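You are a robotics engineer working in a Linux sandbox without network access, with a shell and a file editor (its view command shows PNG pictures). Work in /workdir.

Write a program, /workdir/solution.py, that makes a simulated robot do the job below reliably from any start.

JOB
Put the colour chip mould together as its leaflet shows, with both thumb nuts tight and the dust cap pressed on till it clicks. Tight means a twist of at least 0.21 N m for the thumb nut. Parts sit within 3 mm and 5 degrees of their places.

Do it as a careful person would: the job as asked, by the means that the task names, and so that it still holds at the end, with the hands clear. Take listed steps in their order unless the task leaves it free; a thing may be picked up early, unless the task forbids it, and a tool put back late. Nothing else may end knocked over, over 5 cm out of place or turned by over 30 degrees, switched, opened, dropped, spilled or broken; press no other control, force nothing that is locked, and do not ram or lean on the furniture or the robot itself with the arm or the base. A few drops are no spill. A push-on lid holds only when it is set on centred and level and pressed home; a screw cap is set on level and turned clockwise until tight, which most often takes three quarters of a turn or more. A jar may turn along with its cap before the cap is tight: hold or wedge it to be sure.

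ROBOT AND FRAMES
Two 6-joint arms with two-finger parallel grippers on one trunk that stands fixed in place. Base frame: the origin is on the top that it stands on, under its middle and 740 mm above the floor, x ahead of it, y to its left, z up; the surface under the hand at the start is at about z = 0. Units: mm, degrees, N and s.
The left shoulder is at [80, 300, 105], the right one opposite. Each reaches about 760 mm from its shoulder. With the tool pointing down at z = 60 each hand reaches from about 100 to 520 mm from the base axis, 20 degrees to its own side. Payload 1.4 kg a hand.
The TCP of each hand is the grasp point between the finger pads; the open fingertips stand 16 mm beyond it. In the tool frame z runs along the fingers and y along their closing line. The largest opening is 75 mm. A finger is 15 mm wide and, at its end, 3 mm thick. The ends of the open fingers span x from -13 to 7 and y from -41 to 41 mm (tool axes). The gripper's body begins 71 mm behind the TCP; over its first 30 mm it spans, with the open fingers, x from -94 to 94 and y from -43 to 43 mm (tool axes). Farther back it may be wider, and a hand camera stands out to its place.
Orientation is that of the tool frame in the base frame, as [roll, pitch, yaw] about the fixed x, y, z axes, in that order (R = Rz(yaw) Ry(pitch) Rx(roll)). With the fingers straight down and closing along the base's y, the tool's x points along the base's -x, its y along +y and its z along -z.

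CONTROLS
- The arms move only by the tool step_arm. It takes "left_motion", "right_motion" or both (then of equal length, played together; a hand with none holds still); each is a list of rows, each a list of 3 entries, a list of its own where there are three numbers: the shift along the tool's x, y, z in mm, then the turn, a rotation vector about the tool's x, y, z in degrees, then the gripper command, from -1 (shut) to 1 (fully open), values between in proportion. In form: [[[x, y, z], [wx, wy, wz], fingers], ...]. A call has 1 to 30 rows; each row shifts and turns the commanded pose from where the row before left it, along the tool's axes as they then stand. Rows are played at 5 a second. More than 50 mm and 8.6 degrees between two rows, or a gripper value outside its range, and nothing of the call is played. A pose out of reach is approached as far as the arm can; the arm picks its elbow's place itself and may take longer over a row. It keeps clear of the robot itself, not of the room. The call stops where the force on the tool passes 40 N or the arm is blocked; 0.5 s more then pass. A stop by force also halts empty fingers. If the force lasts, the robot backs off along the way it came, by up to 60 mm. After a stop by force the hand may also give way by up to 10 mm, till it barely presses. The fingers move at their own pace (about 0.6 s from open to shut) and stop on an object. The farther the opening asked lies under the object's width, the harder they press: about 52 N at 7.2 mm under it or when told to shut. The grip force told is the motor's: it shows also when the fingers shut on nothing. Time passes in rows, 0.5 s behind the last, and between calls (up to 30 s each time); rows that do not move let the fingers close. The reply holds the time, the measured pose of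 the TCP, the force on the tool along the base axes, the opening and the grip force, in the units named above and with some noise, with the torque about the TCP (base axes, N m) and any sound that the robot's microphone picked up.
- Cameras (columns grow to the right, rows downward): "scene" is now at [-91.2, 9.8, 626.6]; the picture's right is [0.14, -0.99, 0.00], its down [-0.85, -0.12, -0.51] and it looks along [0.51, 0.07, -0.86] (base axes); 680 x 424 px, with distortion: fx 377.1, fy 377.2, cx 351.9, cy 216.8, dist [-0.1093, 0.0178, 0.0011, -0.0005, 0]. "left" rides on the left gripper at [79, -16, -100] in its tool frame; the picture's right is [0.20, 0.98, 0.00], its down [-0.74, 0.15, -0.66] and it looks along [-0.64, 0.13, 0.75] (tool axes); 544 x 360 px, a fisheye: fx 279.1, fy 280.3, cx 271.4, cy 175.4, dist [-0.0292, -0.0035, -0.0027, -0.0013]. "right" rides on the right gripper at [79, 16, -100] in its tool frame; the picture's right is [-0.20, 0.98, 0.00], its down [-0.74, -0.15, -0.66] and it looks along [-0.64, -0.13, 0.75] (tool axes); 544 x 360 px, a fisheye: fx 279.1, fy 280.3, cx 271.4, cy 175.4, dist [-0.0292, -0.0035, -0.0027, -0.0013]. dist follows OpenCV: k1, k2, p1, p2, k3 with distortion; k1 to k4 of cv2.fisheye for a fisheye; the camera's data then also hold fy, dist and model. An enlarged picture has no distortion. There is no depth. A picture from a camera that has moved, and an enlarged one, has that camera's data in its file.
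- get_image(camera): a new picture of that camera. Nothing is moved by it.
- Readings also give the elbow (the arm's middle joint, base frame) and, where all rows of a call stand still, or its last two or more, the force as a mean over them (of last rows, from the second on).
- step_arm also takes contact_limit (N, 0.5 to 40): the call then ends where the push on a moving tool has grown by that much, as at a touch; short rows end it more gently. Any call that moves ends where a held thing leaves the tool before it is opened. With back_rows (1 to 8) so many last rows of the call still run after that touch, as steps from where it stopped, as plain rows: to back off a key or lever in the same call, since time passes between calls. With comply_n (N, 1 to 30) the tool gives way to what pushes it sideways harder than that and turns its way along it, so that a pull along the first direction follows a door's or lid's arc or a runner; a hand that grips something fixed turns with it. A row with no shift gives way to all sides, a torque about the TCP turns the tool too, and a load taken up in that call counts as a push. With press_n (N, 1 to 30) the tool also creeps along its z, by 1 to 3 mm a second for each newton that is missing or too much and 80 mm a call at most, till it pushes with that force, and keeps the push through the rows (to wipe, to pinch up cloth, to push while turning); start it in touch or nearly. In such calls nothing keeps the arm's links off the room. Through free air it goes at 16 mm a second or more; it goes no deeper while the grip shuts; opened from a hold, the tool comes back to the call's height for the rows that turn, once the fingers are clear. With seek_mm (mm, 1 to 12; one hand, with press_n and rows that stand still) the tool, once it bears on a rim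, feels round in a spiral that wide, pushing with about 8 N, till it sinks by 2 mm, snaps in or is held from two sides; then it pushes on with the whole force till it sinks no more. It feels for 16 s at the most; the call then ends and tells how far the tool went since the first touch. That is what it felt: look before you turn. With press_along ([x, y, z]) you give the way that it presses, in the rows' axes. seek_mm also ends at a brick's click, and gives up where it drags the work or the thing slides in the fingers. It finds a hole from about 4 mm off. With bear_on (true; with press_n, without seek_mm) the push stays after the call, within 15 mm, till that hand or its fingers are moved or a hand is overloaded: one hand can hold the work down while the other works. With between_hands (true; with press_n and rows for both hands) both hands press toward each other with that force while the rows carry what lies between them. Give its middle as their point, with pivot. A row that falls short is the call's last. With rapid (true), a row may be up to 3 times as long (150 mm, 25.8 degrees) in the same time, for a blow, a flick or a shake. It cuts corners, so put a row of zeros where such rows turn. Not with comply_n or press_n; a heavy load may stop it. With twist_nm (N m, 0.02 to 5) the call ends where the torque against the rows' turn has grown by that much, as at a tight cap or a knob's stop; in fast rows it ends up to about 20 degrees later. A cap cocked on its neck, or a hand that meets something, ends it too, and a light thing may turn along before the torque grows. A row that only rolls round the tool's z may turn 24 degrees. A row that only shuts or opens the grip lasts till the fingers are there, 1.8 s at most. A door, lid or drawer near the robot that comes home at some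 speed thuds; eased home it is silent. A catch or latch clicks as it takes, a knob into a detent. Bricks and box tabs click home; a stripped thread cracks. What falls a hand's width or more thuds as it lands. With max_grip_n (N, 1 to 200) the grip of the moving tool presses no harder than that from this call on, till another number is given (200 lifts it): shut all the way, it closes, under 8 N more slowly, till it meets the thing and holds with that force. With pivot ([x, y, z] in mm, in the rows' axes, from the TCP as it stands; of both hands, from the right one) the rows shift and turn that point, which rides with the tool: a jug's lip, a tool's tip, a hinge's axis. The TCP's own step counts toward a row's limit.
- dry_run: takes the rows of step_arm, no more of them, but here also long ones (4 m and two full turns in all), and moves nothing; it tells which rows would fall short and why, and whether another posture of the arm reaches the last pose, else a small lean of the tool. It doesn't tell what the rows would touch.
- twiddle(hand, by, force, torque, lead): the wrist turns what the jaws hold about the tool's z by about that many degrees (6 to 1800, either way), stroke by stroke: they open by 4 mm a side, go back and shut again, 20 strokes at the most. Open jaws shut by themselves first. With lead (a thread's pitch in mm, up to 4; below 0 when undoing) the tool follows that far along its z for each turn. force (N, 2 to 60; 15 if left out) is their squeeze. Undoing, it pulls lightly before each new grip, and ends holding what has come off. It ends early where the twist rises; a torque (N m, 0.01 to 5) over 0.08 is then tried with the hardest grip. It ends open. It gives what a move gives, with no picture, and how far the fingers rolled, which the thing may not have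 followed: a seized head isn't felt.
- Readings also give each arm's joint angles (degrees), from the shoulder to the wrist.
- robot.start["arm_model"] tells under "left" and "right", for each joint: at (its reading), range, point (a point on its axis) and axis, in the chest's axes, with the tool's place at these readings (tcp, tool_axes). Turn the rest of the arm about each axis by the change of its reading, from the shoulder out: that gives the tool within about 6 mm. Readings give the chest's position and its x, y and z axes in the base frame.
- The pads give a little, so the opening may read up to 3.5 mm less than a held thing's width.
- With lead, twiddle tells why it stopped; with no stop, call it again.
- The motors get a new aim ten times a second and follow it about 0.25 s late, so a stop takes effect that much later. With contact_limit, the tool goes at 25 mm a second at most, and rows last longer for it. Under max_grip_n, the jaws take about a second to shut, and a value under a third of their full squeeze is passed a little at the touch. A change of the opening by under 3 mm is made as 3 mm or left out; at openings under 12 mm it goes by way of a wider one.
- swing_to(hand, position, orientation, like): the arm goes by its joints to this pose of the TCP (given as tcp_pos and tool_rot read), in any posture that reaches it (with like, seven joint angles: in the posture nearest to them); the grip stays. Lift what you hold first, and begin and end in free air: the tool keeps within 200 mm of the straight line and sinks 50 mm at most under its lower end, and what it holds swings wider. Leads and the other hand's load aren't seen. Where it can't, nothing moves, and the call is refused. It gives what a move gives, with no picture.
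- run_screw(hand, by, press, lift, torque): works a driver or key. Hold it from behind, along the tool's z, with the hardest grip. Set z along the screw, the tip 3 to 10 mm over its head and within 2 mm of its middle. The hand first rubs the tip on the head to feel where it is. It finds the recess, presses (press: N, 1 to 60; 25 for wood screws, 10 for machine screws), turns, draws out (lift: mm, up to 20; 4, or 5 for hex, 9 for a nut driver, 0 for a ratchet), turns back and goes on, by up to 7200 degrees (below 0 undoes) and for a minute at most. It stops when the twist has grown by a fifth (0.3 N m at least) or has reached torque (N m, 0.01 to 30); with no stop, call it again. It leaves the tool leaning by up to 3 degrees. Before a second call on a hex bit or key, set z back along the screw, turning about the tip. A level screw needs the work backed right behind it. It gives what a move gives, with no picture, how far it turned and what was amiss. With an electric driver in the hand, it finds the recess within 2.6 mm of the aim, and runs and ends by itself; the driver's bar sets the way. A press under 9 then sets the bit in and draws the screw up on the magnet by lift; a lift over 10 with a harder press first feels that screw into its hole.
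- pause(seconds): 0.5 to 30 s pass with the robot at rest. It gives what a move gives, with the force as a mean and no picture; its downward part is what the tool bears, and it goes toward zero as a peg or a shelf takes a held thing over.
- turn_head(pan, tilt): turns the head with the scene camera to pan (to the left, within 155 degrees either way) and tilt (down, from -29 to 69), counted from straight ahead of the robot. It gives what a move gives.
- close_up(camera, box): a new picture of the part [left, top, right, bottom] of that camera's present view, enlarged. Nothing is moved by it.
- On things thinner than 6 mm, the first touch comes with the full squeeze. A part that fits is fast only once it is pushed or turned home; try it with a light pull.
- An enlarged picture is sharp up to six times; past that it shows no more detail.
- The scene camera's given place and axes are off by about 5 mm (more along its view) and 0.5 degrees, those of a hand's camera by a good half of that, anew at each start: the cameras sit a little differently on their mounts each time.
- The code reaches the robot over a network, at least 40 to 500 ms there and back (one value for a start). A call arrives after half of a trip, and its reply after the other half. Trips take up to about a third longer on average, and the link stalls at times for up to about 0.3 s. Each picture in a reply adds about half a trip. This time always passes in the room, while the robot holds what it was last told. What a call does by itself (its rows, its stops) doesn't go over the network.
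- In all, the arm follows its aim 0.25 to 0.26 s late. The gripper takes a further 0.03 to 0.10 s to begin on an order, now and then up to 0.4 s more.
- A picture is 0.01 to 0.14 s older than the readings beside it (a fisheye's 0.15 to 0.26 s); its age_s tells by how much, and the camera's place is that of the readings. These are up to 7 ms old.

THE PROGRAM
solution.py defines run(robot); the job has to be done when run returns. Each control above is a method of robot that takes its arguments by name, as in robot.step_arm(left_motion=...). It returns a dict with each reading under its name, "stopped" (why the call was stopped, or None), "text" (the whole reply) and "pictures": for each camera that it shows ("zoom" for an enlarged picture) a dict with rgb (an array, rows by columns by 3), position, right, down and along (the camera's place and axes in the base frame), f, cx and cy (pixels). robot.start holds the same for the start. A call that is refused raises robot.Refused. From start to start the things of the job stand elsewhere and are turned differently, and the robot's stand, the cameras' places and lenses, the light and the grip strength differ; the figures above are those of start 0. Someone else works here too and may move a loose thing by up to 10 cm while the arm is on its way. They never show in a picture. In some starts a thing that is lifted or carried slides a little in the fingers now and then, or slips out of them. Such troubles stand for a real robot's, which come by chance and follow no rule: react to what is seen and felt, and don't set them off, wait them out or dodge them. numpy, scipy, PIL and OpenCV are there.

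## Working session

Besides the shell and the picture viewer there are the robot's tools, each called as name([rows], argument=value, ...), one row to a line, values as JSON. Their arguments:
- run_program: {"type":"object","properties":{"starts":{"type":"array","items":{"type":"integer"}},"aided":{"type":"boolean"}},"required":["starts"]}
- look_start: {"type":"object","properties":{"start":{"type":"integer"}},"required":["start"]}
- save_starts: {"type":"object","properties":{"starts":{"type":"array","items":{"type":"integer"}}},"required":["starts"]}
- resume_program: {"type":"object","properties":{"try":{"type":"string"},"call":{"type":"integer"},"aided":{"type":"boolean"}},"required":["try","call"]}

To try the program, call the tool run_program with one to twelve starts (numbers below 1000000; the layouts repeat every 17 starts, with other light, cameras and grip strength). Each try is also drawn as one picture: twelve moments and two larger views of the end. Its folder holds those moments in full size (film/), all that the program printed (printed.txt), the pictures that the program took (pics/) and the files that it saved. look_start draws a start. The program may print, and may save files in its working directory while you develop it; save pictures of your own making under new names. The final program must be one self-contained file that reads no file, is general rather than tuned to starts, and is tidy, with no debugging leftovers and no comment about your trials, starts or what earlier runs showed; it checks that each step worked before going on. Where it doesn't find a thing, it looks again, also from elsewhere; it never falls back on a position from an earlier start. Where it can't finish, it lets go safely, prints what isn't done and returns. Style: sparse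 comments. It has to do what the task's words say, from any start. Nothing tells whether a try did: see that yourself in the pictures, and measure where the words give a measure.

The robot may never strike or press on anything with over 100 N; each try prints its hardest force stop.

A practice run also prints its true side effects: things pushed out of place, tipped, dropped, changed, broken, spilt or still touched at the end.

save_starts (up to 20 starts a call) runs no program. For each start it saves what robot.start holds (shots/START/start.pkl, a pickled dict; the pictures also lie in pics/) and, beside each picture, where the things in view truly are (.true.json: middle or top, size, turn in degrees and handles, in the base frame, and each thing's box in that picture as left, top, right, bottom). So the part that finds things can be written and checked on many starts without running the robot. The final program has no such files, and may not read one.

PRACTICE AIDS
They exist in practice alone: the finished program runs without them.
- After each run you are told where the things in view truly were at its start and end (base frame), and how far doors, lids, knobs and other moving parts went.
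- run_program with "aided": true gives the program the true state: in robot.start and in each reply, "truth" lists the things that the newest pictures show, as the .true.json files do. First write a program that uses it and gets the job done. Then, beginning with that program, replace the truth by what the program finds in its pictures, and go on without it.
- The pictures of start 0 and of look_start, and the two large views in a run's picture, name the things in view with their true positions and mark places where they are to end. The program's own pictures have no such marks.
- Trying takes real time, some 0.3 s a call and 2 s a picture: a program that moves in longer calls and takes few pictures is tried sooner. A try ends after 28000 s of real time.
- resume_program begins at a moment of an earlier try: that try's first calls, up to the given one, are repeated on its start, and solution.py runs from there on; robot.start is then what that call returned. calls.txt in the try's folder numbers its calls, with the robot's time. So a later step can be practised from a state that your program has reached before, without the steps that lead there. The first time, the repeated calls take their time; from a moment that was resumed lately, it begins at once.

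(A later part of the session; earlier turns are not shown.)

```bash
cd /workdir && cat src/a_geom.py src/b_parts.py
```

```text
"""Assembles the colour chip mould with two arms, guided by edge models of its parts.

Poses are 4 x 4 matrices in mm; angles are degrees. A twist is (shift, turn) in a pose's own axes.
"""
from functools import cached_property, lru_cache

import cv2
import numpy as np
from scipy.spatial import ConvexHull
from scipy.spatial.transform import Rotation

norm = np.linalg.norm
UP = np.array([0.0, 0.0, 1.0])


class Failed(Exception):
    """A step did not work."""


# ---------------------------------------------------------------- geometry

def turn(vector):
    return cv2.Rodrigues(np.radians(np.asarray(vector, float)))[0]


def turn_of(R):
    return Rotation.from_matrix(R).as_rotvec(degrees=True)


def pose(p=(0, 0, 0), R=np.eye(3)):
    T = np.eye(4)
    T[:3, :3], T[:3, 3] = R, p
    return T


def spin(x=0.0, y=0.0, z=0.0):
    return pose(R=turn([x, y, z]))


def shift(x=0.0, y=0.0, z=0.0):
    return pose((x, y, z))


def raised(T, by):
    return shift(z=by) @ T


def drawn_back(T, by):
    """A tool's pose, raised in the plane between its fingers."""
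    return pose(by * unit(UP - T[2, 1] * T[:3, 1])) @ T


def inv(T):
    return pose(-T[:3, :3].T @ T[:3, 3], T[:3, :3].T)


def apply(T, X):
    return np.asarray(X, float) @ T[:3, :3].T + T[:3, 3]


def moved(T, twist):
    return T @ pose(twist[:3], turn(twist[3:]))


def twist_to(A, B):
    D = inv(A) @ B
    return np.r_[D[:3, 3], turn_of(D[:3, :3])]


def unit(v):
    return v / (norm(v, axis=-1, keepdims=True) + 1e-12)


def angle(a, b):
    return np.degrees(np.arctan2(norm(np.cross(a, b)), np.dot(a, b)))


def swing(a, b):
    """The shortest turn that takes direction a to direction b."""
    return turn(unit(np.cross(a, b)) * angle(a, b))


def corners(low, high):
    return np.array([[x, y, z] for x in (low[0], high[0]) for y in (low[1], high[1])
                     for z in (low[2], high[2])], float)


def ring(x, y, z, r, n):
    a = np.arange(n) * 2 * np.pi / n
    return np.column_stack([x + r * np.cos(a), y + r * np.sin(a), np.full(n, float(z))])


def block(low, high):
    return Solid(corners(low, high))


class Solid:
    """A convex body."""

    def __init__(self, points):
        hull = ConvexHull(points)
        self.points = hull.points[hull.vertices]
        self.planes = np.unique(hull.equations.round(4), axis=0)
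        self.middle = (self.points.min(0) + self.points.max(0)) / 2
        self.radius = norm(self.points - self.middle, axis=1).max()
        pairs = {(min(a, b), max(a, b)) for face in hull.simplices for a, b in zip(face, np.roll(face, 1))}
        skin = np.vstack([np.linspace(hull.points[a], hull.points[b], 12) for a, b in pairs])
        cells = np.round(skin / max(3.0, self.radius / 8))
        self.skin = np.vstack([self.points, skin[np.unique(cells, axis=0, return_index=True)[1]]])

    def distance(self, X):
        return (X @ self.planes[:, :3].T + self.planes[:, 3]).max(1)

    def hides(self, eye, X, grow):
        """Which of the points X lie behind this body, seen from eye."""
        gap = self.planes[:, :3] @ eye + self.planes[:, 3] - grow
        rate = (X - eye) @ self.planes[:, :3].T + 1e-9
        at = -gap / rate
        enter = np.where(rate < 0, at, 0).max(1)
        return (enter > 0) & (enter < np.where(rate < 0, 1, at).min(1, initial=1))


class Shape:
    """The edges that a thing shows and the convex bodies that it is made of."""

    def __init__(self, step=1.0, solids=()):
        self.step = step
        self.edges = np.zeros((0, 7))
        self.walls = []
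        self.solids = list(solids)

    def path(self, points, weight=1.0):
        points = np.asarray(points, float)
            n = max(1, round(norm(b - a) / self.step))
            X = a + np.outer((np.arange(n) + 0.5) / n, b - a)
            self.edges = np.r_[self.edges, np.c_[X, np.tile(np.r_[unit(b - a), weight], (n, 1))]]
        return self

    def frame(self, x, y, z, weight=1.0, at=(0, 0)):
        return self.path(np.add([(x, y, z), (-x, y, z), (-x, -y, z), (x, -y, z), (x, y, z)], (*at, 0)), weight)

    def circle(self, r, z, x=0.0, y=0.0, weight=1.0):
        n = max(20, round(2 * np.pi * r / self.step))
        X = ring(x, y, z, r, n)
        self.edges = np.r_[self.edges, np.c_[X, np.cross(UP, X - (x, y, z)) / r, np.full(n, weight)]]
        return self

    def box(self, x, y, low, high, foot=1.0, at=(0, 0)):
        points = corners((-x, -y, low), (x, y, high)) + (*at, 0)
        self.solids.append(Solid(points))
        for post in points.reshape(4, 2, 3):
            self.path(post, foot)
        return self.frame(x, y, high, 1.0, at).frame(x, y, low, foot, at)

    def lathe(self, profile, x=0.0, y=0.0):
        """A convex turned body; profile lists (radius, height, weight of that rim)."""
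        self.solids.append(Solid(np.vstack([ring(x, y, z, r, 24) for r, z, _ in profile])))
        for r, z, weight in profile:
            if weight:
                self.circle(r, z, x, y, weight)
        for (r, z, _), (r2, z2, _) in zip(profile, profile[1:]):
            if r == r2:
                self.walls.append((x, y, r, z, z2))
        return self

    def join(self, other, T):
        rows = other.edges.copy()
        rows[:, :3], rows[:, 3:6] = apply(T, rows[:, :3]), rows[:, 3:6] @ T[:3, :3].T
        rows[:, 6] *= other.step / self.step
        self.edges = np.r_[self.edges, rows]
        self.solids += [Solid(apply(T, solid.points)) for solid in other.solids]
        return self

    def outline(self, eye):
        """Rows of point, direction and weight for the edges that are seen from eye."""
        rows = [self.edges]
        for x, y, r, low, high in self.walls:
            far = np.hypot(eye[0] - x, eye[1] - y)
            if far > r:
                n = max(2, round((high - low) / self.step))
                z = low + (np.arange(n) + 0.5) * (high - low) / n
                for side in (-1, 1):
                    a = np.arctan2(eye[1] - y, eye[0] - x) + side * np.arccos(r / far)
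                    row = np.tile([x + r * np.cos(a), y + r * np.sin(a), 0, 0, 0, 1, 1], (n, 1))
                    row[:, 2] = z
                    rows.append(row)
        rows = np.vstack(rows)
        for solid in self.solids:
            rows = rows[~solid.hides(eye, rows[:, :3], -0.1)]
        return rows

    @property
    def points(self):
        return np.vstack([solid.points for solid in self.solids])


def gap(a, A, b, B, limit):
    """The distance between shapes a and b at poses A and B, or the limit if it is more."""
    there, back = inv(B) @ A, inv(A) @ B
    middles, radii = apply(there, [s.middle for s in a.solids]), np.array([s.radius for s in a.solids])
    for other in b.solids:
        for i in np.flatnonzero(other.distance(middles) - radii < limit):
            solid = a.solids[i]
            limit = min(limit, other.distance(apply(there, solid.skin)).min(),
                        solid.distance(apply(back, other.skin)).min())
    return limit


# ---------------------------------------------------------------- the kit

BOARD_TOP = 8.0
PAD = np.array([-1.0, 0.0, 16.0])   # middle of the fingertips' end, in the tool's frame


class Kind:
    """A kind of thing, with the turns that leave it alike, the ways it may lie and the ways to grip it.

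    A grip pinches the part at a height on its axis, with the fingertips a bite beyond that point.
    """

    def __init__(self, name, colour, shape, twins=(), turned=False, heights=(0,), bites=(0,), axes=(1,), count=1):
        self.name, self.colour, self.shape, self.turned, self.count = name, colour, shape, turned, count
        self.squeeze = 12 if colour == 'red' else 200
        self.half = shape.points.max(0)
        self.radius = norm(shape.points, axis=1).max()
        twins = [np.eye(4), *twins]
        self.alike = np.array([T @ spin(z=a) for T in twins for a in range(0, 360 if turned else 1, 15)])
        self.faces = [np.eye(4), spin(y=90), spin(y=180)]
        if turned:
            self.faces = self.faces[:4 - len(twins)]
            tilts = [(0, 1), (25, 8), (55, 14), (90, 20), (125, 14), (155, 8), (180, 1)][:10 - 3 * len(twins)]
            ways = [(1, 1, lean, height, bite) for lean in np.arange(-135, 136, 7.5)
                    for height in heights for bite in bites] + [(2, 1, 0, 0, bite) for bite in bites]
            attitudes = [spin(z=360 * i / n) @ spin(y=tilt) for tilt, n in tilts for i in range(n)]
        else:
            self.faces += [spin(x=90), spin(y=-90), spin(x=-90)][:5 - 2 * len(twins)]
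            self.faces = self.faces if len(axes) > 1 else self.faces[:1]
            ways = [(axis, side, lean, 0, bite) for axis in axes for side in (1, -1)
                    for lean in (range(-180, 180, 15) if len(axes) > 1 else range(-28, 29, 4)) for bite in bites]
            attitudes = [spin(z=a) @ face for face in self.faces
                         for a in np.arange(0, 360 if len(axes) > 1 else 180, 400 / self.radius)]
        self.stances = [raised(T, -self.bottom(T)) for T in attitudes]
        self.grips = np.array([self.grip(*way) for way in ways])
        self.widths = np.array([2 * self.half[way[0]] for way in ways])
        self.flaws = np.array([0.35 * (max(bites) - bite) + 0.15 * abs(height - heights[0]) + 2 * (axis == 2)
                               for axis, _, _, height, bite in ways])

    @staticmethod
    def grip(axis, side, lean, height, bite):
        closing = side * np.eye(3)[axis]
        along = -UP if axis < 2 else np.eye(3)[0]
        R = np.column_stack([np.cross(closing, along), closing, along])
        return pose(height * UP, R) @ spin(y=lean) @ pose(bite * UP - PAD)

    def turn_between(self, A, B):
        """The angle between two poses of such a part, apart from turns that leave it alike."""
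        D = inv(A) @ B @ self.alike
        cosine = D[:, 2, 2] if self.turned else (np.trace(D, axis1=1, axis2=2) - 2) / 2
        return np.degrees(np.arccos(min(1, cosine.max())))

    def bottom(self, T):
        return apply(T, self.shape.points)[:, 2].min()


def board_shape():
    shape = Shape(4.0).box(150, 320, 0, BOARD_TOP, 0).box(15, 95, BOARD_TOP, 20, 0.5, (85, 200))
    shape.box(20, 20, BOARD_TOP, 22, 0.5, (87, -155))
    shape.solids += [block((42, y - 4, BOARD_TOP), (108, y + 4, 16)) for y in (18, -58)]
    return shape


def leaflet_shape():
    lean = spin(y=30)
    shape = Shape(4.0, [Solid(apply(lean, corners((0, -210, -2), (4, 210, 305))))])
    for y in (-210, -203, -101, 0, 101, 203, 210):
        shape.path(apply(lean, [(0, y, 8), (0, y, 180)]), 0.5)
    for z in (0, 7, 96):
        shape.path(apply(lean, [(0, -203, z), (0, 203, z)]))
    return shape


def stand_shape():
    """The table, the head's pole and the feet of the arms."""
    shape = Shape(4.0, [block((-300, -1000, -50), (1000, 1000, 0))])
    shape.lathe([(42, 60, 0), (42, 300, 0)]).lathe([(48, 0, 0), (42, 60, 0)])
    for y in (-300, 300):
        shape.lathe([(42, 0, 0), (42, 55, 0), (60, 80, 0), (60, 140, 0)], 60, y)
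        shape.solids.append(block((24, y - 100, 0), (96, y + 100, 3)))
    return shape


def bolster_shape():
    shape = Shape(2.0).box(95, 38, -22, 0, 0.3).frame(47.1, 21.8, 0)
    for k in (-1, 1):
        shape.circle(6.6, 0, 58 * k, -16 * k).lathe([(4, 0, 0), (4, 45.3, 0.3), (3, 46.3, 1)], 80 * k)
    return shape


def plate_shape():
    shape = Shape(2.0).box(95, 26, -7, 7, 0.3).circle(7.5, 7)
    for k in (-1, 1):
        shape.circle(6.6, 7, 58 * k, -16 * k).circle(5, 7, 80 * k).circle(6, 7, 37.3 * k, 11 * k)
    return shape


def runner_shape():
    shape = Shape(1.0, [block((-10, -21, -13), (10, 21, 10)), block((-10, 3.2, 10), (10, 21, 13)),
                        block((-10, -21, 10), (10, -3.2, 13))]).frame(10, 21, -13)
    for k in (-1, 1):
        shape.path([(-10, 3.2 * k, 13), (-10, 21 * k, 13), (10, 21 * k, 13), (10, 3.2 * k, 13)])
        shape.path([(-10, 3.2 * k, 13), (10, 3.2 * k, 13)], 1.5)
        shape.path([(10 * k, -3.2, 13), (10 * k, -3.2, 10), (10 * k, 3.2, 10), (10 * k, 3.2, 13)], 2)
        for side in (-1, 1):
            shape.path([(10 * k, 21 * side, -13), (10 * k, 21 * side, 13)])
    return shape


def insert_shape():
    shape = Shape(1.0).box(18, 21, -13, 13).frame(13.9, 18.2, 13, 0.1, (2.1, 0)).circle(5.25, 11.5, 9.3, 11, 2.5)
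    shape.path([(-18, -2, 13), (-18, -2, 12), (-18, 2, 12), (-18, 2, 13)], 3)
    shape.solids = [block((-18, -21, -13), (18, 21, 11.5)), block((-18, 18.2, 11.5), (18, 21, 13)),
                    block((-18, -21, 11.5), (18, -18.2, 13))]
    return shape


def pin_shape(r, h, bevel):
    return Shape(0.5).lathe([(r - bevel, -h, 1), (r, bevel - h, 1), (r, h - bevel, 1), (r - bevel, h, 1)])


STAND = Kind('stand', None, stand_shape())
BOARD = Kind('kit board', 'blue', board_shape())
LEAFLET = Kind('leaflet', None, leaflet_shape())
FINGERS, CLOTH = (Kind(name, None, Shape(1.0, [block((0, 0, 0), (1, 1, 1))])) for name in ('fingers', 'cloth'))
BOLSTER = Kind('bolster', 'steel', bolster_shape(), [spin(z=180)])
RUNNER = Kind('runner block', 'black', runner_shape(), [spin(z=180)], bites=(-2.5, 2, 6), axes=(0, 1, 2))
INSERT = Kind('cavity insert', 'brass', insert_shape(), bites=(-2.5, 2, 6), axes=(0, 1, 2), count=2)
CORE_PIN = Kind('core pin', 'black', pin_shape(4.9, 14.5, 1.4), [spin(x=180)], True, (2, 6, 9.5), (3, 4.5, 7), count=2)
GUIDE_PIN = Kind('guide pin', 'steel', pin_shape(5.9, 21, 1.7), [spin(x=180)], True, (5, 11, 16), (3.5, 5, 8), count=2)
PLATE = Kind('top plate', 'steel', plate_shape(), [spin(z=180)], bites=(5, 10))
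NUT = Kind('thumb nut', 'black', Shape(0.7).lathe([(9.1, -9, 1), (9.1, -2.9, 0)])
           .lathe([(13.6, -2.9, 1), (13.6, 8, 0), (12.9, 9, 1)]).circle(4.2, 9).circle(4.2, -9),
           turned=True, heights=(3,), bites=(4, 7, 9.5), count=2)
BUSH = Kind('sprue bush', 'steel', Shape(0.7).lathe([(5.4, -17, 0.5), (6.8, -15.6, 0.5), (6.8, -3.2, 0)])
            .lathe([(12, -3.2, 1), (12, 15.5, 1), (10.5, 17, 1)]),
            turned=True, heights=(7,), bites=(4, 7.5))
RING = Kind('locating ring', 'orange', Shape(1.0).lathe([(22, -5.5, 1), (22, 4.7, 1), (21.2, 5.5, 1)])
            .circle(13.4, 5.5).circle(13, -5.5), [spin(x=180)], True, bites=(2, 3.8))
CAP = Kind('dust cap', 'red', Shape(1.0).lathe([(15, -8, 1), (15, 6.5, 1), (13.5, 8, 1)]).circle(12, -8),
           turned=True, bites=(3, 6))
PARTS = (PLATE, INSERT, RING, CAP, RUNNER, NUT, BUSH, GUIDE_PIN, CORE_PIN)


@lru_cache(None)
def hand_shape(opening, side):
    """The hand in the tool's frame: two fingers, the body, the wrist and the camera."""
    z = np.array([16, 14.5, 7, 0, -6, -12, -30, -50, -70])
    front = np.array([5.2, 6.6, 7.2, 7.2, 7.3, 7.3, 9.2, 9.9, 11])
    back = np.array([-5, -6.9, -13.7, -19.4, -23, -27.9, -42.5, -53.4, -80])
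    outer = opening / 2 + np.array([0, 2, 3, 4.2, 5.2, 6.1, 12.2, 20.1, 21])
    inner = opening / 2 + 0.04 * np.maximum(0, -6 - z)
    shape = Shape(1.0)
    for k in (-1, 1):
        shape.path(np.c_[front, k * outer, z][:-1])
        if opening > 30:
            shape.path(np.r_[[(front[0], k * inner[0], z[0])], np.c_[back, k * inner, z][:-1]])
        for part in (slice(0, 6), slice(5, 9)):
            shape.solids.append(Solid(np.vstack([np.c_[x, k * y, z][part] for x in (front, back)
                                                 for y in (inner, outer)])))
    shape.solids += [block((-97, -46, -110), (18, 46, -66)), block((-85, -40, -205), (-3, 40, -110)),
                     block((0, -16 * side - 20, -135), (100, -16 * side + 20, -80))]
    return shape
```

```bash
cd /workdir && cat src/c_vision.py
```

```text
# ---------------------------------------------------------------- seeing

def camera_pose(data):
    axes = np.column_stack([data['right'], data['down'], data['along']])
    return pose(data['position'], Rotation.from_matrix(axes).as_matrix())


def to_pixels(lens, X):
    """Pixels of points that are given in the camera's frame."""
    x = X[:, :2] / np.maximum(X[:, 2:], 1.0)
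    k = lens.get('dist')
    if k is not None:
        r = norm(x, axis=1, keepdims=True) + 1e-9
        if lens.get('model') == 'fisheye':
            t = np.arctan(r)
            x = x / r * t * (1 + k[0] * t ** 2 + k[1] * t ** 4 + k[2] * t ** 6 + k[3] * t ** 8)
        else:
            r = np.minimum(r, 1.6)
            x = x * (1 + k[0] * r ** 2 + k[1] * r ** 4)
    return x * (lens['f'], lens.get('fy', lens['f'])) + (lens['cx'], lens['cy'])


def slopes(picture):
    """Products of a picture's slopes along x and y, summed over its colours."""
    gx, gy = (cv2.Sobel(picture, cv2.CV_32F, *d) / 8 for d in ((1, 0), (0, 1)))
    return [(a * b).sum(2) for a, b in ((gx, gx), (gx, gy), (gy, gy))]


class View:
    """A picture, its camera, and the bodies that may hide things in it."""

    def __init__(self, data, camera):
        self.lens, self.camera = data, camera
        self.block([])
        self.eye = camera.eye(camera.belief.x, data)
        self.rgb = np.asarray(data['rgb'], np.float32)
        self.size = np.array(self.rgb.shape[1::-1])
        self.tone = cv2.GaussianBlur(np.sqrt(self.rgb + 12) * 20, (0, 0), 0.8)
        self.grain = max(0.5, float(np.median(norm(np.diff(self.tone, axis=1), axis=2))))
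        self.maps = {}

    def pixels(self, X):
        return to_pixels(self.lens, apply(inv(self.eye), np.atleast_2d(X)))

    def ray(self, uv):
        """The direction to a pixel of an enlarged picture."""
        return unit(self.eye[:3, :3] @ np.r_[(uv - (self.lens['cx'], self.lens['cy'])) / self.lens['f'], 1])

    def at_height(self, point, z):
        """The point at height z that is seen behind or before this one."""
        eye = self.eye[:3, 3]
        return eye + (point - eye) * (z - eye[2]) / (point[..., 2:] - eye[2])

    @cached_property
    def tints(self):
        hue, depth, light = cv2.split(cv2.cvtColor(cv2.blur(self.rgb, (3, 3)) / 255, cv2.COLOR_RGB2HSV))
        tints = {'brass': (np.abs(hue - 50) < 18) & (depth > 0.35), 'orange': (np.abs(hue - 23) < 13) & (depth > 0.5),
                 'red': (np.abs(hue - 180) > 166) & (depth > 0.45), 'black': light < 0.33}
        tints['steel'] = ~np.any([tints['brass'], tints['orange'], tints['red'], light < 0.15], 0)
        tints['blue'] = (np.abs(hue - 215) < 25) & (depth > 0.3) & (light > 0.25)
        return tints

    def cover(self, bodies, margin=0):
        """A mask of where these convex bodies, given by their corners, lie in the picture."""
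        mask = np.zeros(self.rgb.shape[:2], np.uint8)
        for points in bodies:
            points = points[apply(inv(self.eye), points)[:, 2] > 20]
            if len(points):
                hull = cv2.convexHull(np.clip(self.pixels(points), -2e4, 2e4).astype(np.int32))
                cv2.fillConvexPoly(mask, hull, 1)
                cv2.polylines(mask, [hull], True, 1, 1 + int(2 * margin))
        return mask > 0

    def patches(self, colour, z):
        """The convex outlines at height z of the large patches of a colour on the table, the largest first."""
        x, y = np.meshgrid(np.arange(-50, 560, 2.0), np.arange(-760, 760, 2.0))
        uv = self.pixels(np.c_[x.ravel(), y.ravel(), np.full(x.size, z)]).reshape(*x.shape, 2)
        plan = cv2.remap(self.tints[colour].astype(np.uint8), uv.astype(np.float32), None, cv2.INTER_NEAREST)
        plan = cv2.morphologyEx(plan, cv2.MORPH_OPEN, np.ones((3, 3)))
        rims = [rim for rim in cv2.findContours(plan, cv2.RETR_EXTERNAL, cv2.CHAIN_APPROX_SIMPLE)[0]
                if cv2.contourArea(rim) > 1200]
        return [(2 * cv2.convexHull(rim)[:, 0] + (x[0, 0], y[0, 0])).astype(np.float32)
                for rim in sorted(rims, key=cv2.contourArea, reverse=True)]

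    def knots(self, mask, size):
        """Pixels round which sharp edges of several directions crowd within the mask, the clearest first."""
        xx, xy, yy = slopes(self.tone - cv2.GaussianBlur(self.tone, (0, 0), 2.5))
        weight = mask * (xx + yy) / (xx + yy + (2 + 2 * self.grain) ** 2) * (xx + yy > (1 + self.grain) ** 2)
        bent = weight * np.array([xx + yy, xx - yy, 2 * xy]) / (xx + yy + 1e-6)
        step = max(1, int(size / 5))
        total, a, b = (cv2.GaussianBlur(cv2.blur(layer, (step, step))[::step, ::step], (0, 0), size / step,
                                        borderType=cv2.BORDER_CONSTANT) for layer in bent.astype(np.float32))
        crowd = (total - np.hypot(a, b)) * size
        peaks = np.argwhere((crowd >= cv2.dilate(crowd, np.ones((5, 5)))) & (crowd > 0.15))
        return step * peaks[np.argsort(-crowd[tuple(peaks.T)])][:, ::-1]

    def inside(self, uv, border=3):
        return ((uv > border) & (uv < self.size - 1 - border)).all(-1)

    def scale(self, point):
        """Pixels to a mm at that point."""
        return self.lens['f'] / max(apply(inv(self.eye), point)[2], 1.0)

    def block(self, things):
        placed = [(solid, T) for shape, T in ((thing.shape, thing.T) for thing in things) for solid in shape.solids]
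        self.blockers = [(solid, inv(T)) for solid, T in placed]
        self.balls = np.reshape([(*apply(T, solid.middle), solid.radius) for solid, T in placed], (-1, 4))

    def outline(self, shape, T, blocked=True):
        eye = self.eye[:3, 3]
        rows = shape.outline(apply(inv(T), eye))
        X = apply(T, rows[:, :3])
        seen = self.inside(self.pixels(X))
        if blocked and seen.any():
            middle = X[seen].mean(0)
            ray, to = unit(middle - eye), self.balls[:, :3] - eye
            aside = norm(to - np.outer(to @ ray, ray), axis=1) - self.balls[:, 3]
            for i in np.flatnonzero(aside < norm(X[seen] - middle, axis=1).max() + 1):
                solid, back = self.blockers[i]
                seen &= ~solid.hides(apply(back, eye), apply(back, X), 0.4)
        return rows[seen]

    def trace(self, rows, T):
        """Pixels, normals and weights of outline rows; edges seen end-on count less."""
        uv = self.pixels(apply(T, rows[:, :3]))
        along = self.pixels(apply(T, rows[:, :3] + 0.1 * rows[:, 3:6])) - uv
        weight = rows[:, 6] * np.minimum(1, norm(along, axis=1) / (0.1 * self.scale(T[:3, 3])))
        return uv, unit(along)[:, ::-1] * (1, -1), weight

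    def crossings(self, uv, normal, reach):
        """Offsets along each normal and how clear an edge peaks there (0 to 1)."""
        d = np.arange(-reach - 2, reach + 2.01, 0.5)
        profile = 0
        for t in (-2, -1, 0, 1, 2):
            at = (uv + t * normal[:, ::-1] * (1, -1))[:, None] + d[:, None] * normal[:, None]
            profile = profile + cv2.remap(self.tone, at.astype(np.float32), None, cv2.INTER_LINEAR,
                                          borderMode=cv2.BORDER_REPLICATE)
        slope = norm(profile[:, 3:] - profile[:, :-3], axis=2) / 7.5
        a, b, c = slope[:, :-2], slope[:, 1:-1], slope[:, 2:]
        offset = d[1:-4] + 0.75 + 0.25 * np.clip((c - a) / (2 * b - a - c + 1e-6), -1, 1)
        return offset, np.where((b >= a) & (b > c), b * b / (b * b + (1.2 + self.grain) ** 2), 0)

    def edge_maps(self, shrink, pad):
        """How clear an edge lies near each pixel, for twelve normals, in a picture shrunk and padded."""
        if (shrink, pad) not in self.maps:
            xx, xy, yy = slopes(cv2.resize(self.tone, None, fx=1 / shrink, fy=1 / shrink, interpolation=cv2.INTER_AREA))
            maps = []
            for a in np.arange(12) * np.pi / 12:
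                across = np.maximum((xx - yy) * np.cos(2 * a) + 2 * xy * np.sin(2 * a) - 0.6 * (xx + yy), 0)
                clear = (across / (across + 0.4 * (2.5 + self.grain) ** 2)).astype(np.float32)
                maps.append(cv2.GaussianBlur(clear, (0, 0), 0.7) - 0.5 * cv2.blur(clear, (9, 9)))
            self.maps[shrink, pad] = np.pad(maps, ((0, 0), (pad, pad + 1), (pad, pad + 1)))
        return self.maps[shrink, pad]


def spread(T, shifts, turns):
    """Covariance of a twist of T from standard deviations along and about the outer axes."""
    R = np.kron(np.eye(2), T[:3, :3])
    return R.T @ np.diag(np.r_[np.broadcast_to(shifts, 3), np.broadcast_to(turns, 3)] ** 2.0) @ R


class Fit:
    """A pose, how much of its outline is borne out (0 to 1), and what the pictures alone say of it."""

    def __init__(self, T, score=0.0, seen=0.0, info=np.zeros((6, 6)), pull=np.zeros(6)):
        self.T, self.score, self.seen, self.info, self.pull = T, score, seen, info, pull
        self.evidence = seen * (score - 0.5)


def refine(shape, T, views, prior, cov, off=1.0):
    """Moves the pose T, whose edges may be off by some mm, till they lie on those of the views."""
    stiffness = np.linalg.inv(cov)
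    scale = views[0].scale(T[:3, 3])
    fine = max(0.8, 0.17 * scale)
    for width in (*np.geomspace(max(off * scale, 2 * fine), fine, 7), fine):
        info, pull, found, total = np.zeros((6, 6)), np.zeros(6), 0.0, 0.0
        for view in views:
            rows = view.outline(shape, T)
            if len(rows) < 6:
                continue
            uv, normal, weight = view.trace(rows, T)
            offset, clear = view.crossings(uv, normal, np.ceil(2.5 * width))
            likely = clear * np.exp(-0.5 * (offset / width) ** 2)
            best = np.arange(len(uv)), likely.argmax(1)
            J = np.column_stack([((view.pixels(apply(moved(T, d), rows[:, :3])) - uv) * normal).sum(1)
                                 for d in 0.01 * np.eye(6)]) / 0.01
            w = weight * likely[best] * min(1, 40 / weight.sum()) / (0.5 * width) ** 2
            info += J.T @ (J * w[:, None])
            pull += J.T @ (w * offset[best])
            found += weight @ likely[best]
            total += weight.sum()
        if not total:
            return Fit(T)
        step = np.linalg.solve(info + stiffness, pull + stiffness @ twist_to(T, prior))
        T = moved(T, step)
    return Fit(T, found / total, total * shape.step, info, pull - info @ step)


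def slide(shape, T, view, reach, grid, blocked=True):
    """The two best (score, pose) pairs when the shape is slid up to reach mm across the view."""
    rows = view.outline(shape, T, blocked)
    if len(rows) < 6:
        return []
    length = rows[:, 6].sum() * shape.step
    rows = rows[::1 + len(rows) // 120]
    scale = view.scale(T[:3, 3])
    shrink = int(np.clip(round(scale * grid), 1, 10))
    uv, normal, weight = view.trace(rows, T)
    n = 4 * int(np.ceil(reach * scale / shrink / 4))
    maps = view.edge_maps(shrink, n)
    bins = np.round(np.arctan2(normal[:, 1], normal[:, 0]) * 12 / np.pi).astype(int) % 12
    weight = weight / (np.bincount(bins, weight)[bins] + 1e-6) ** 0.25
    score = np.zeros((2 * n + 1, 2 * n + 1), np.float32)
    for (u, v), b, w in zip(np.round((uv + 0.5) / shrink - 0.5).astype(int), bins, weight / weight.sum()):
        score += w * maps[b, v:v + 2 * n + 1, u:u + 2 * n + 1]
    peaks = np.argwhere(score >= cv2.dilate(score, np.ones((5, 5))))
    peaks = peaks[np.argsort(-score[tuple(peaks.T)])[:2]]
    return [(score[v, u] * length ** 0.5, pose(view.eye[:3, :3] @ np.array([u - n, v - n, 0]) * shrink / scale) @ T)
            for v, u in peaks]


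def grid_for(kind):
    return float(np.clip(kind.radius / 14, 0.8, 2.0))


def sweep(kind, shape, guesses, view, reach):
    """Likely poses of a part that lies about as in one of the guesses, up to reach mm from it."""
    hits = [(score, pose(view.at_height(T[:3, 3], guess[2, 3]), T[:3, :3])) for guess in guesses
            for score, T in slide(shape, guess, view, reach, grid_for(kind), False)]
    hits.sort(key=lambda hit: -hit[0])
    return [T for _, T in hits if T[2, 2] > 0.99][:1] + [T for _, T in hits[:7]]


def polish(kind, shape, hits, view, favourite=None, flips=True):
    """The best fit that the hits lead to; in doubt an upright one, or one that lies like the favourite."""
    def fitted(T, off):
        cov = spread(T, 4, 10)
        cov[5, 5] *= 0.01 if kind.turned else 1
        return refine(shape, T, [view], T, cov, off)

    def merit(fit):
        alike = favourite is not None and kind.turn_between(fit.T, favourite) < 25
        return fit.evidence + 0.1 * kind.radius * ((fit.T[2, 2] > 0.8) + 2 * alike)

    best = max((fitted(T, 1.2 * grid_for(kind)) for T in hits), key=merit, default=Fit(np.eye(4)))
    flips = 180 * np.eye(3) if flips and len(kind.faces) > 1 else []
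    return max([best, *(fitted(best.T @ spin(*flip), 0.5) for flip in flips)], key=merit)
```

```bash
cd /workdir && cat src/d_belief.py src/e_arm.py
```

```text
# ---------------------------------------------------------------- what is known

class Belief:
    """One Kalman filter over the errors of arms and cameras and the poses of things."""

    def __init__(self):
        self.x, self.P = np.zeros(0), np.zeros((0, 0))
        self.things = []

    def add(self, mean, deviation):
        slots = len(self.x) + np.arange(len(mean))
        self.x, self.P = np.r_[self.x, mean], np.pad(self.P, (0, len(mean)))
        self.P[slots, slots] = np.square(deviation)
        return slots

    def fade(self, slots, keep, fresh):
        """Keeps that share of what is known of the slots and adds a fresh covariance."""
        self.x[slots] *= keep
        self.P[slots] *= np.reshape(keep, (-1, 1))
        self.P[:, slots] *= keep
        self.P[np.ix_(slots, slots)] += fresh

    def expect(self, thing, view):
        """Where the thing should appear, the Jacobian of that pose and its covariance."""
        def seen(x):
            T = inv(view.camera.eye(x, view.lens)) @ thing.pose(x)
            return pose(T[:3, 3] * (1 + x[thing.shrink]), T[:3, :3])

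        T, H = seen(self.x), np.zeros((6, len(self.x)))
        for i in {*thing.slots, *thing.shrink, *view.camera.lens_slots}:
            x = self.x.copy()
            x[i] += 0.01
            H[:, i] = twist_to(T, seen(x)) / 0.01
        return view.eye @ T, H, H @ self.P @ H.T + 1e-4 * np.eye(6)

    def match(self, thing, view):
        """The best fit of a thing near where it is expected."""
        T, _, S = self.expect(thing, view)
        kind, shape = thing.kind, thing.shape
        draws = np.random.default_rng(0).multivariate_normal(np.zeros(6), S, 40)
        across = np.std(draws[:, :3] @ T[:3, :3].T @ view.eye[:3, :2], 0).max()
        wobble = np.radians(draws[:, 3:].std(0).max()) * norm(shape.edges[:, :3], axis=1).max()
        guesses = [T] + [moved(T, d) for d in draws[:int(3 * wobble ** 2)]]
        hits = [hit for G in guesses for hit in slide(shape, G, view, 3 * across + 1, grid_for(kind))]
        hits = sorted(hits, key=lambda hit: -hit[0])[:4]

        def surprise(fit):
            off = twist_to(T, fit.T)
            return off @ np.linalg.solve(S, off)

        off = np.clip(wobble, 0.7, 2.5)
        fits = [refine(shape, G, [view], T, S, off) for G in (T, *(hit[1] for hit in hits))]
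        fit = max(fits, key=lambda fit: fit.score - 0.003 * surprise(fit))
        fit.surprise = surprise(fit)
        return fit

    def learn(self, thing, view, fit):
        T, H, S = self.expect(thing, view)
        floor = spread(inv(view.eye) @ T, (0.12, 0.12, 0.004 * norm(T[:3, 3] - view.eye[:3, 3])), 0.15)
        gain = self.P @ H.T @ np.linalg.inv(np.eye(6) + fit.info @ (S + floor))
        self.x += gain @ (fit.info @ twist_to(T, fit.T) + fit.pull)
        self.P -= gain @ fit.info @ H @ self.P
        self.P = (self.P + self.P.T) / 2
        for other in self.things:
            other.local = moved(other.local, self.x[other.own])
            self.x[other.own] = 0
        view.eye = view.camera.eye(self.x, view.lens)


class Thing:
    """Something with an uncertain pose, either in the room or riding on a hand or another thing."""

    def __init__(self, belief, kind, T, cov):
        self.belief, self.kind, self.shape = belief, kind, kind.shape
        self.own = belief.add(np.zeros(6), 0)
        self.shrink = belief.add([0], 0.25 / kind.radius * (kind in PARTS))  # it may look smaller than its model
        self.put(T, cov)
        belief.things.append(self)

    def put(self, T, cov, parent=None):
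        self.parent = parent
        self.local = inv(parent.T) @ T if parent else T
        self.belief.fade(self.own, 0, cov)

    def loosen(self, shifts, turns):
        self.belief.fade(self.own, 1, spread(self.T, shifts, turns))

    def pose(self, x):
        T = moved(self.local, x[self.own])
        return self.parent.pose(x) @ T if self.parent else T

    @property
    def T(self):
        return self.pose(self.belief.x)

    @property
    def slots(self):
        return [*self.own, *(self.parent.slots if self.parent else ())]


class Head:
    """The scene camera."""

    def __init__(self, robot, belief):
        self.robot, self.belief = robot, belief
        self.lens_slots = belief.add(np.zeros(6), [4, 4, 8, 0.45, 0.45, 0.45])
        self.lens = robot.start['pictures']['scene']

    def eye(self, x, lens):
        return moved(camera_pose(lens), x[self.lens_slots])

    def face(self, point):
        self.robot.turn_head(pan=float(np.degrees(np.arctan2(point[1], point[0] + 65))), tilt=60)
        self.lens = self.robot.get_image(camera='scene')['pictures']['scene']
        return View(self.lens, self)

    def look(self, points):
        size = np.array(self.lens['rgb'].shape[1::-1])
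        uv = np.clip(View(self.lens, self).pixels(points), 0, size)
        half = np.maximum(np.ptp(uv, axis=0), size / 6) / 2
        middle = np.clip((uv.min(0) + uv.max(0)) / 2, half, size - half)
        reply = self.robot.close_up(camera='scene', box=[int(v) for v in (*(middle - half), *(middle + half))])
        return View(reply['pictures']['zoom'], self)


# ---------------------------------------------------------------- the arms

class Chain:
    """Kinematics of one arm, from the robot's own model of it."""

    def __init__(self, model, chest):
        real = norm(model['axis'], axis=1) > 0.5
        self.at, self.range, self.point, self.axis = (np.array(model[key], float)[real]
                                                      for key in ('at', 'range', 'point', 'axis'))
        self.point, self.axis = self.point + chest, unit(self.axis)
        self.home = pose(np.add(model['tcp'], chest),
                         Rotation.from_matrix(np.transpose(model['tool_axes'])).as_matrix())
        wrist = self.point[5] + self.axis[5] * ((self.point[4] - self.point[5]) @ self.axis[5])
        self.wrist = apply(inv(self.home), wrist)
        self.links = norm(np.diff([*self.point[1:4], wrist], axis=0), axis=1)
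        self.offset = norm((self.point[1] - self.point[0])[:2])
        at = self.angles(self.home)
        self.sign = np.sign(np.diag([self.angles(self.tool(self.at + d)) - at for d in np.eye(6)]))
        self.zero = self.at - self.sign * at
        self.range[2, 0] = self.zero[2] + 22

    def frames(self, q):
        """The tool's pose, a point on each joint and each joint's axis."""
        T, points, axes = np.eye(4), [], []
        for point, axis, by in zip(self.point, self.axis, q - self.at):
            points.append(apply(T, point))
            axes.append(T[:3, :3] @ axis)
            R = turn(axis * by)
            T = T @ pose(point - R @ point, R)
        return T @ self.home, np.array(points), np.array(axes)

    def tool(self, q):
        return self.frames(q)[0]

    def angles(self, T):
        upper, fore, hand = self.links
        x, z = T[..., :3, 0], T[..., :3, 2]
        W = T[..., :3, 3] + T[..., :3, :3] @ self.wrist - (*self.point[0, :2], self.point[1, 2])
        out = unit(W * (1, 1, 0))
        pitch = np.arctan2((z * out).sum(-1), z[..., 2]) % (2 * np.pi)
        r = (W * out).sum(-1) - self.offset - hand * np.sin(pitch)
        h = W[..., 2] - hand * np.cos(pitch)
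        c = (r * r + h * h - upper ** 2 - fore ** 2) / (2 * upper * fore)
        elbow = np.where(c < 1, np.arccos(np.clip(c, -1, 1)), 1 - c)
        shoulder = np.arctan2(r, h) - np.arctan2(fore * np.sin(elbow), upper + fore * np.cos(elbow))
        ahead = out * np.cos(pitch)[..., None] - UP * np.sin(pitch)[..., None]
        return np.degrees(np.stack([
            np.arctan2(W[..., 1], W[..., 0]), shoulder, elbow, pitch - shoulder - elbow,
            np.arcsin(np.clip((z * np.cross(UP, out)).sum(-1), -1, 1)),
            np.arctan2((np.cross(ahead, x) * z).sum(-1), (ahead * x).sum(-1))], -1))

    def joints(self, T):
        return self.zero + self.sign * self.angles(T)

    def slack(self, q):
        return np.minimum(q - self.range[:, 0], self.range[:, 1] - q).min(-1)

    def burden(self, q):
        """Rough torque of the arm's own weight on each joint, N m."""
        T, points, axes = self.frames(q)
        middles = np.array([points[1:3].mean(0), points[2:4].mean(0), points[4], apply(T, (-35, 0, -110))])
        weights = np.array([13, 10, 7, 9]) * (np.arange(6)[:, None] <= (1, 2, 4, 5))
        levers = (weights[:, :, None] * (middles - points[:, None])).sum(1) / 1000
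        return (np.cross(levers, -UP) * axes).sum(1)


class Arm:
    """An arm with its camera. T is where the tool truly is; read and aim are in the motors' terms."""
    PLAY = 0.15

    def __init__(self, robot, name, belief):
        self.robot, self.name, self.belief = robot, name, belief
        self.side = 1 if name == 'left' else -1
        self.chain = Chain(robot.start['arm_model'][name], robot.start['chest position'])
        self.offsets = belief.add(np.zeros(6), 1.5)
        self.play = belief.add(np.zeros(6), self.PLAY)
        self.give = belief.add([0, 0.03, 0, 0.7, 0.6, 0.6], [0, 0.08, 0.12, 0.4, 0.4, 0.8])
        self.base = belief.add(np.zeros(6), [9, 3, 3, 0.5, 0.7, 0.1])
        self.slots = [*self.offsets, *self.play, *self.give, *self.base]
        self.mount = belief.add(np.zeros(6), [3, 3, 3, 0.35, 0.35, 0.35])
        self.lens_slots = [*self.slots, *self.mount]
        self.q = self.load = self.origin = None
        self.note(robot.start)
        self.aim, self.lag, self.fingers = self.read, np.zeros(3), 1.0
        self.lens = robot.start['pictures'][name]
        self.seat = inv(self.read) @ camera_pose(self.lens)

    def note(self, reply):
        position, rot, self.opening = (reply[f'{self.name}_{key}'] for key in ('tcp_pos', 'tool_rot', 'opening'))
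        self.reply = reply
        self.stand(pose(position, Rotation.from_euler('xyz', rot, degrees=True).as_matrix()))

    def stand(self, read):
        before = self.q
        self.read, self.q = read, self.chain.joints(read)
        self.torques = self.chain.burden(self.q)
        self.rest = inv(self.chain.tool(self.q)) @ self.read
        if before is not None:
            keep = np.exp(-np.abs(self.q - before) / 8)
            self.belief.fade(self.play, keep, np.diag(self.PLAY ** 2 * (1 - keep ** 2)))

    def footing(self, x):
        foot = pose(self.chain.point[0])
        return moved(foot, x[self.base]) @ inv(foot)

    def bend(self, x, torques):
        return x[self.offsets] + x[self.play] + x[self.give] * torques

    def pose(self, x):
        return self.footing(x) @ self.chain.tool(self.q + self.bend(x, self.torques)) @ self.rest

    @property
    def T(self):
        return self.pose(self.belief.x)

    @property
    def shape(self):
        return hand_shape(round(self.opening), self.side)

    def bodies(self):
        """Corners of convex bodies that hold the links and the hand."""
        joints, ball = self.chain.frames(self.q)[1], corners([-42] * 3, [42] * 3)
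        return ([np.r_[a + ball, b + ball] for a, b in zip(joints[1:4], joints[2:5])]
                + [apply(self.T, solid.points) for solid in self.shape.solids])

    def eye(self, x, lens=None):
        return moved(self.pose(x) @ self.seat, x[self.mount])

    def joints(self, T):
        """About the joint readings at which the tool truly stands at T; takes arrays of poses too."""
        x = self.belief.x
        return self.chain.joints(inv(self.footing(x)) @ T) - x[self.offsets]

    def tool(self, q):
        x = self.belief.x
        return self.footing(x) @ self.chain.tool(q + x[self.offsets])

    def reading(self, T):
        """What the motors read when the tool truly stands at T."""
        x = self.belief.x
        bare = inv(self.footing(x)) @ T
        q = self.chain.joints(bare)
        rest = inv(self.chain.tool(q)) @ bare
        return self.chain.tool(q - self.bend(x, self.chain.burden(q - x[self.offsets]))) @ rest

    def play_rows(self, rows, **options):
        self.note(self.robot.step_arm(**{self.name + '_motion': rows}, **options))

    def follow(self, aims, step=25.0, still=1, **options):
        """Plays rows through these aims; raises Failed if the arm is stopped."""
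        rows, marks, at = [], [], self.aim
        for aim in aims:
            way, start = twist_to(at, aim), at
            n = int(max(norm(way[:3]) / step, norm(way[3:]) / 8)) + 1
            for i in range(1, n + 1):
                to = moved(start, way * i / n)
                rows.append([*twist_to(at, to).reshape(2, 3).tolist(), self.fingers])
                marks.append(at := to)
        rows += [[[0, 0, 0], [0, 0, 0], self.fingers]] * still
        marks += [at] * still
        for i in range(0, len(rows), 30):
            self.play_rows(rows[i:i + 30], **options)
            if self.reply['stopped']:
                self.aim = self.read
                raise Failed(f'the {self.name} arm was stopped: {self.reply["stopped"]}')
            self.aim = marks[i:i + 30][-1]

    def trace(self, poses, step=25.0, still=1, **options):
        self.follow([pose(self.lag) @ self.reading(T) for T in poses], step, still, **options)

    def go(self, T, within=1.0, tries=4, step=15.0):
        """Goes straight to T through free air and makes up for sag and friction."""
        for _ in range(tries):
            self.trace([T], step)
            miss = self.reading(T)[:3, 3] - self.read[:3, 3]
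            if norm(miss * (1, 1, 0.4)) < within:
                break
            self.lag = self.lag + 0.7 * miss

    def grip(self, opening, squeeze=None):
        self.fingers = float(np.clip(opening / 37.5 - 1, -1, 1))
        self.play_rows([[[0, 0, 0], [0, 0, 0], self.fingers]] * 2, **({'max_grip_n': squeeze} if squeeze else {}))

    def look(self, points):
        """An enlarged picture that holds these points, as far as the camera sees them."""
        size = np.array(self.lens['rgb'].shape[1::-1])
        uv = np.clip(to_pixels(self.lens, apply(inv(self.eye(self.belief.x)), points)), 0, size)
        half = np.clip(np.ptp(uv, axis=0).max() / 2 + 12, 46, 165)
        middle = np.clip((uv.min(0) + uv.max(0)) / 2, half, size - half)
        reply = self.robot.close_up(camera=self.name, box=[int(v) for v in (*(middle - half), *(middle + half))])
        self.stand(camera_pose(reply['pictures']['zoom']) @ inv(self.seat))
        return View(reply['pictures']['zoom'], self)
```

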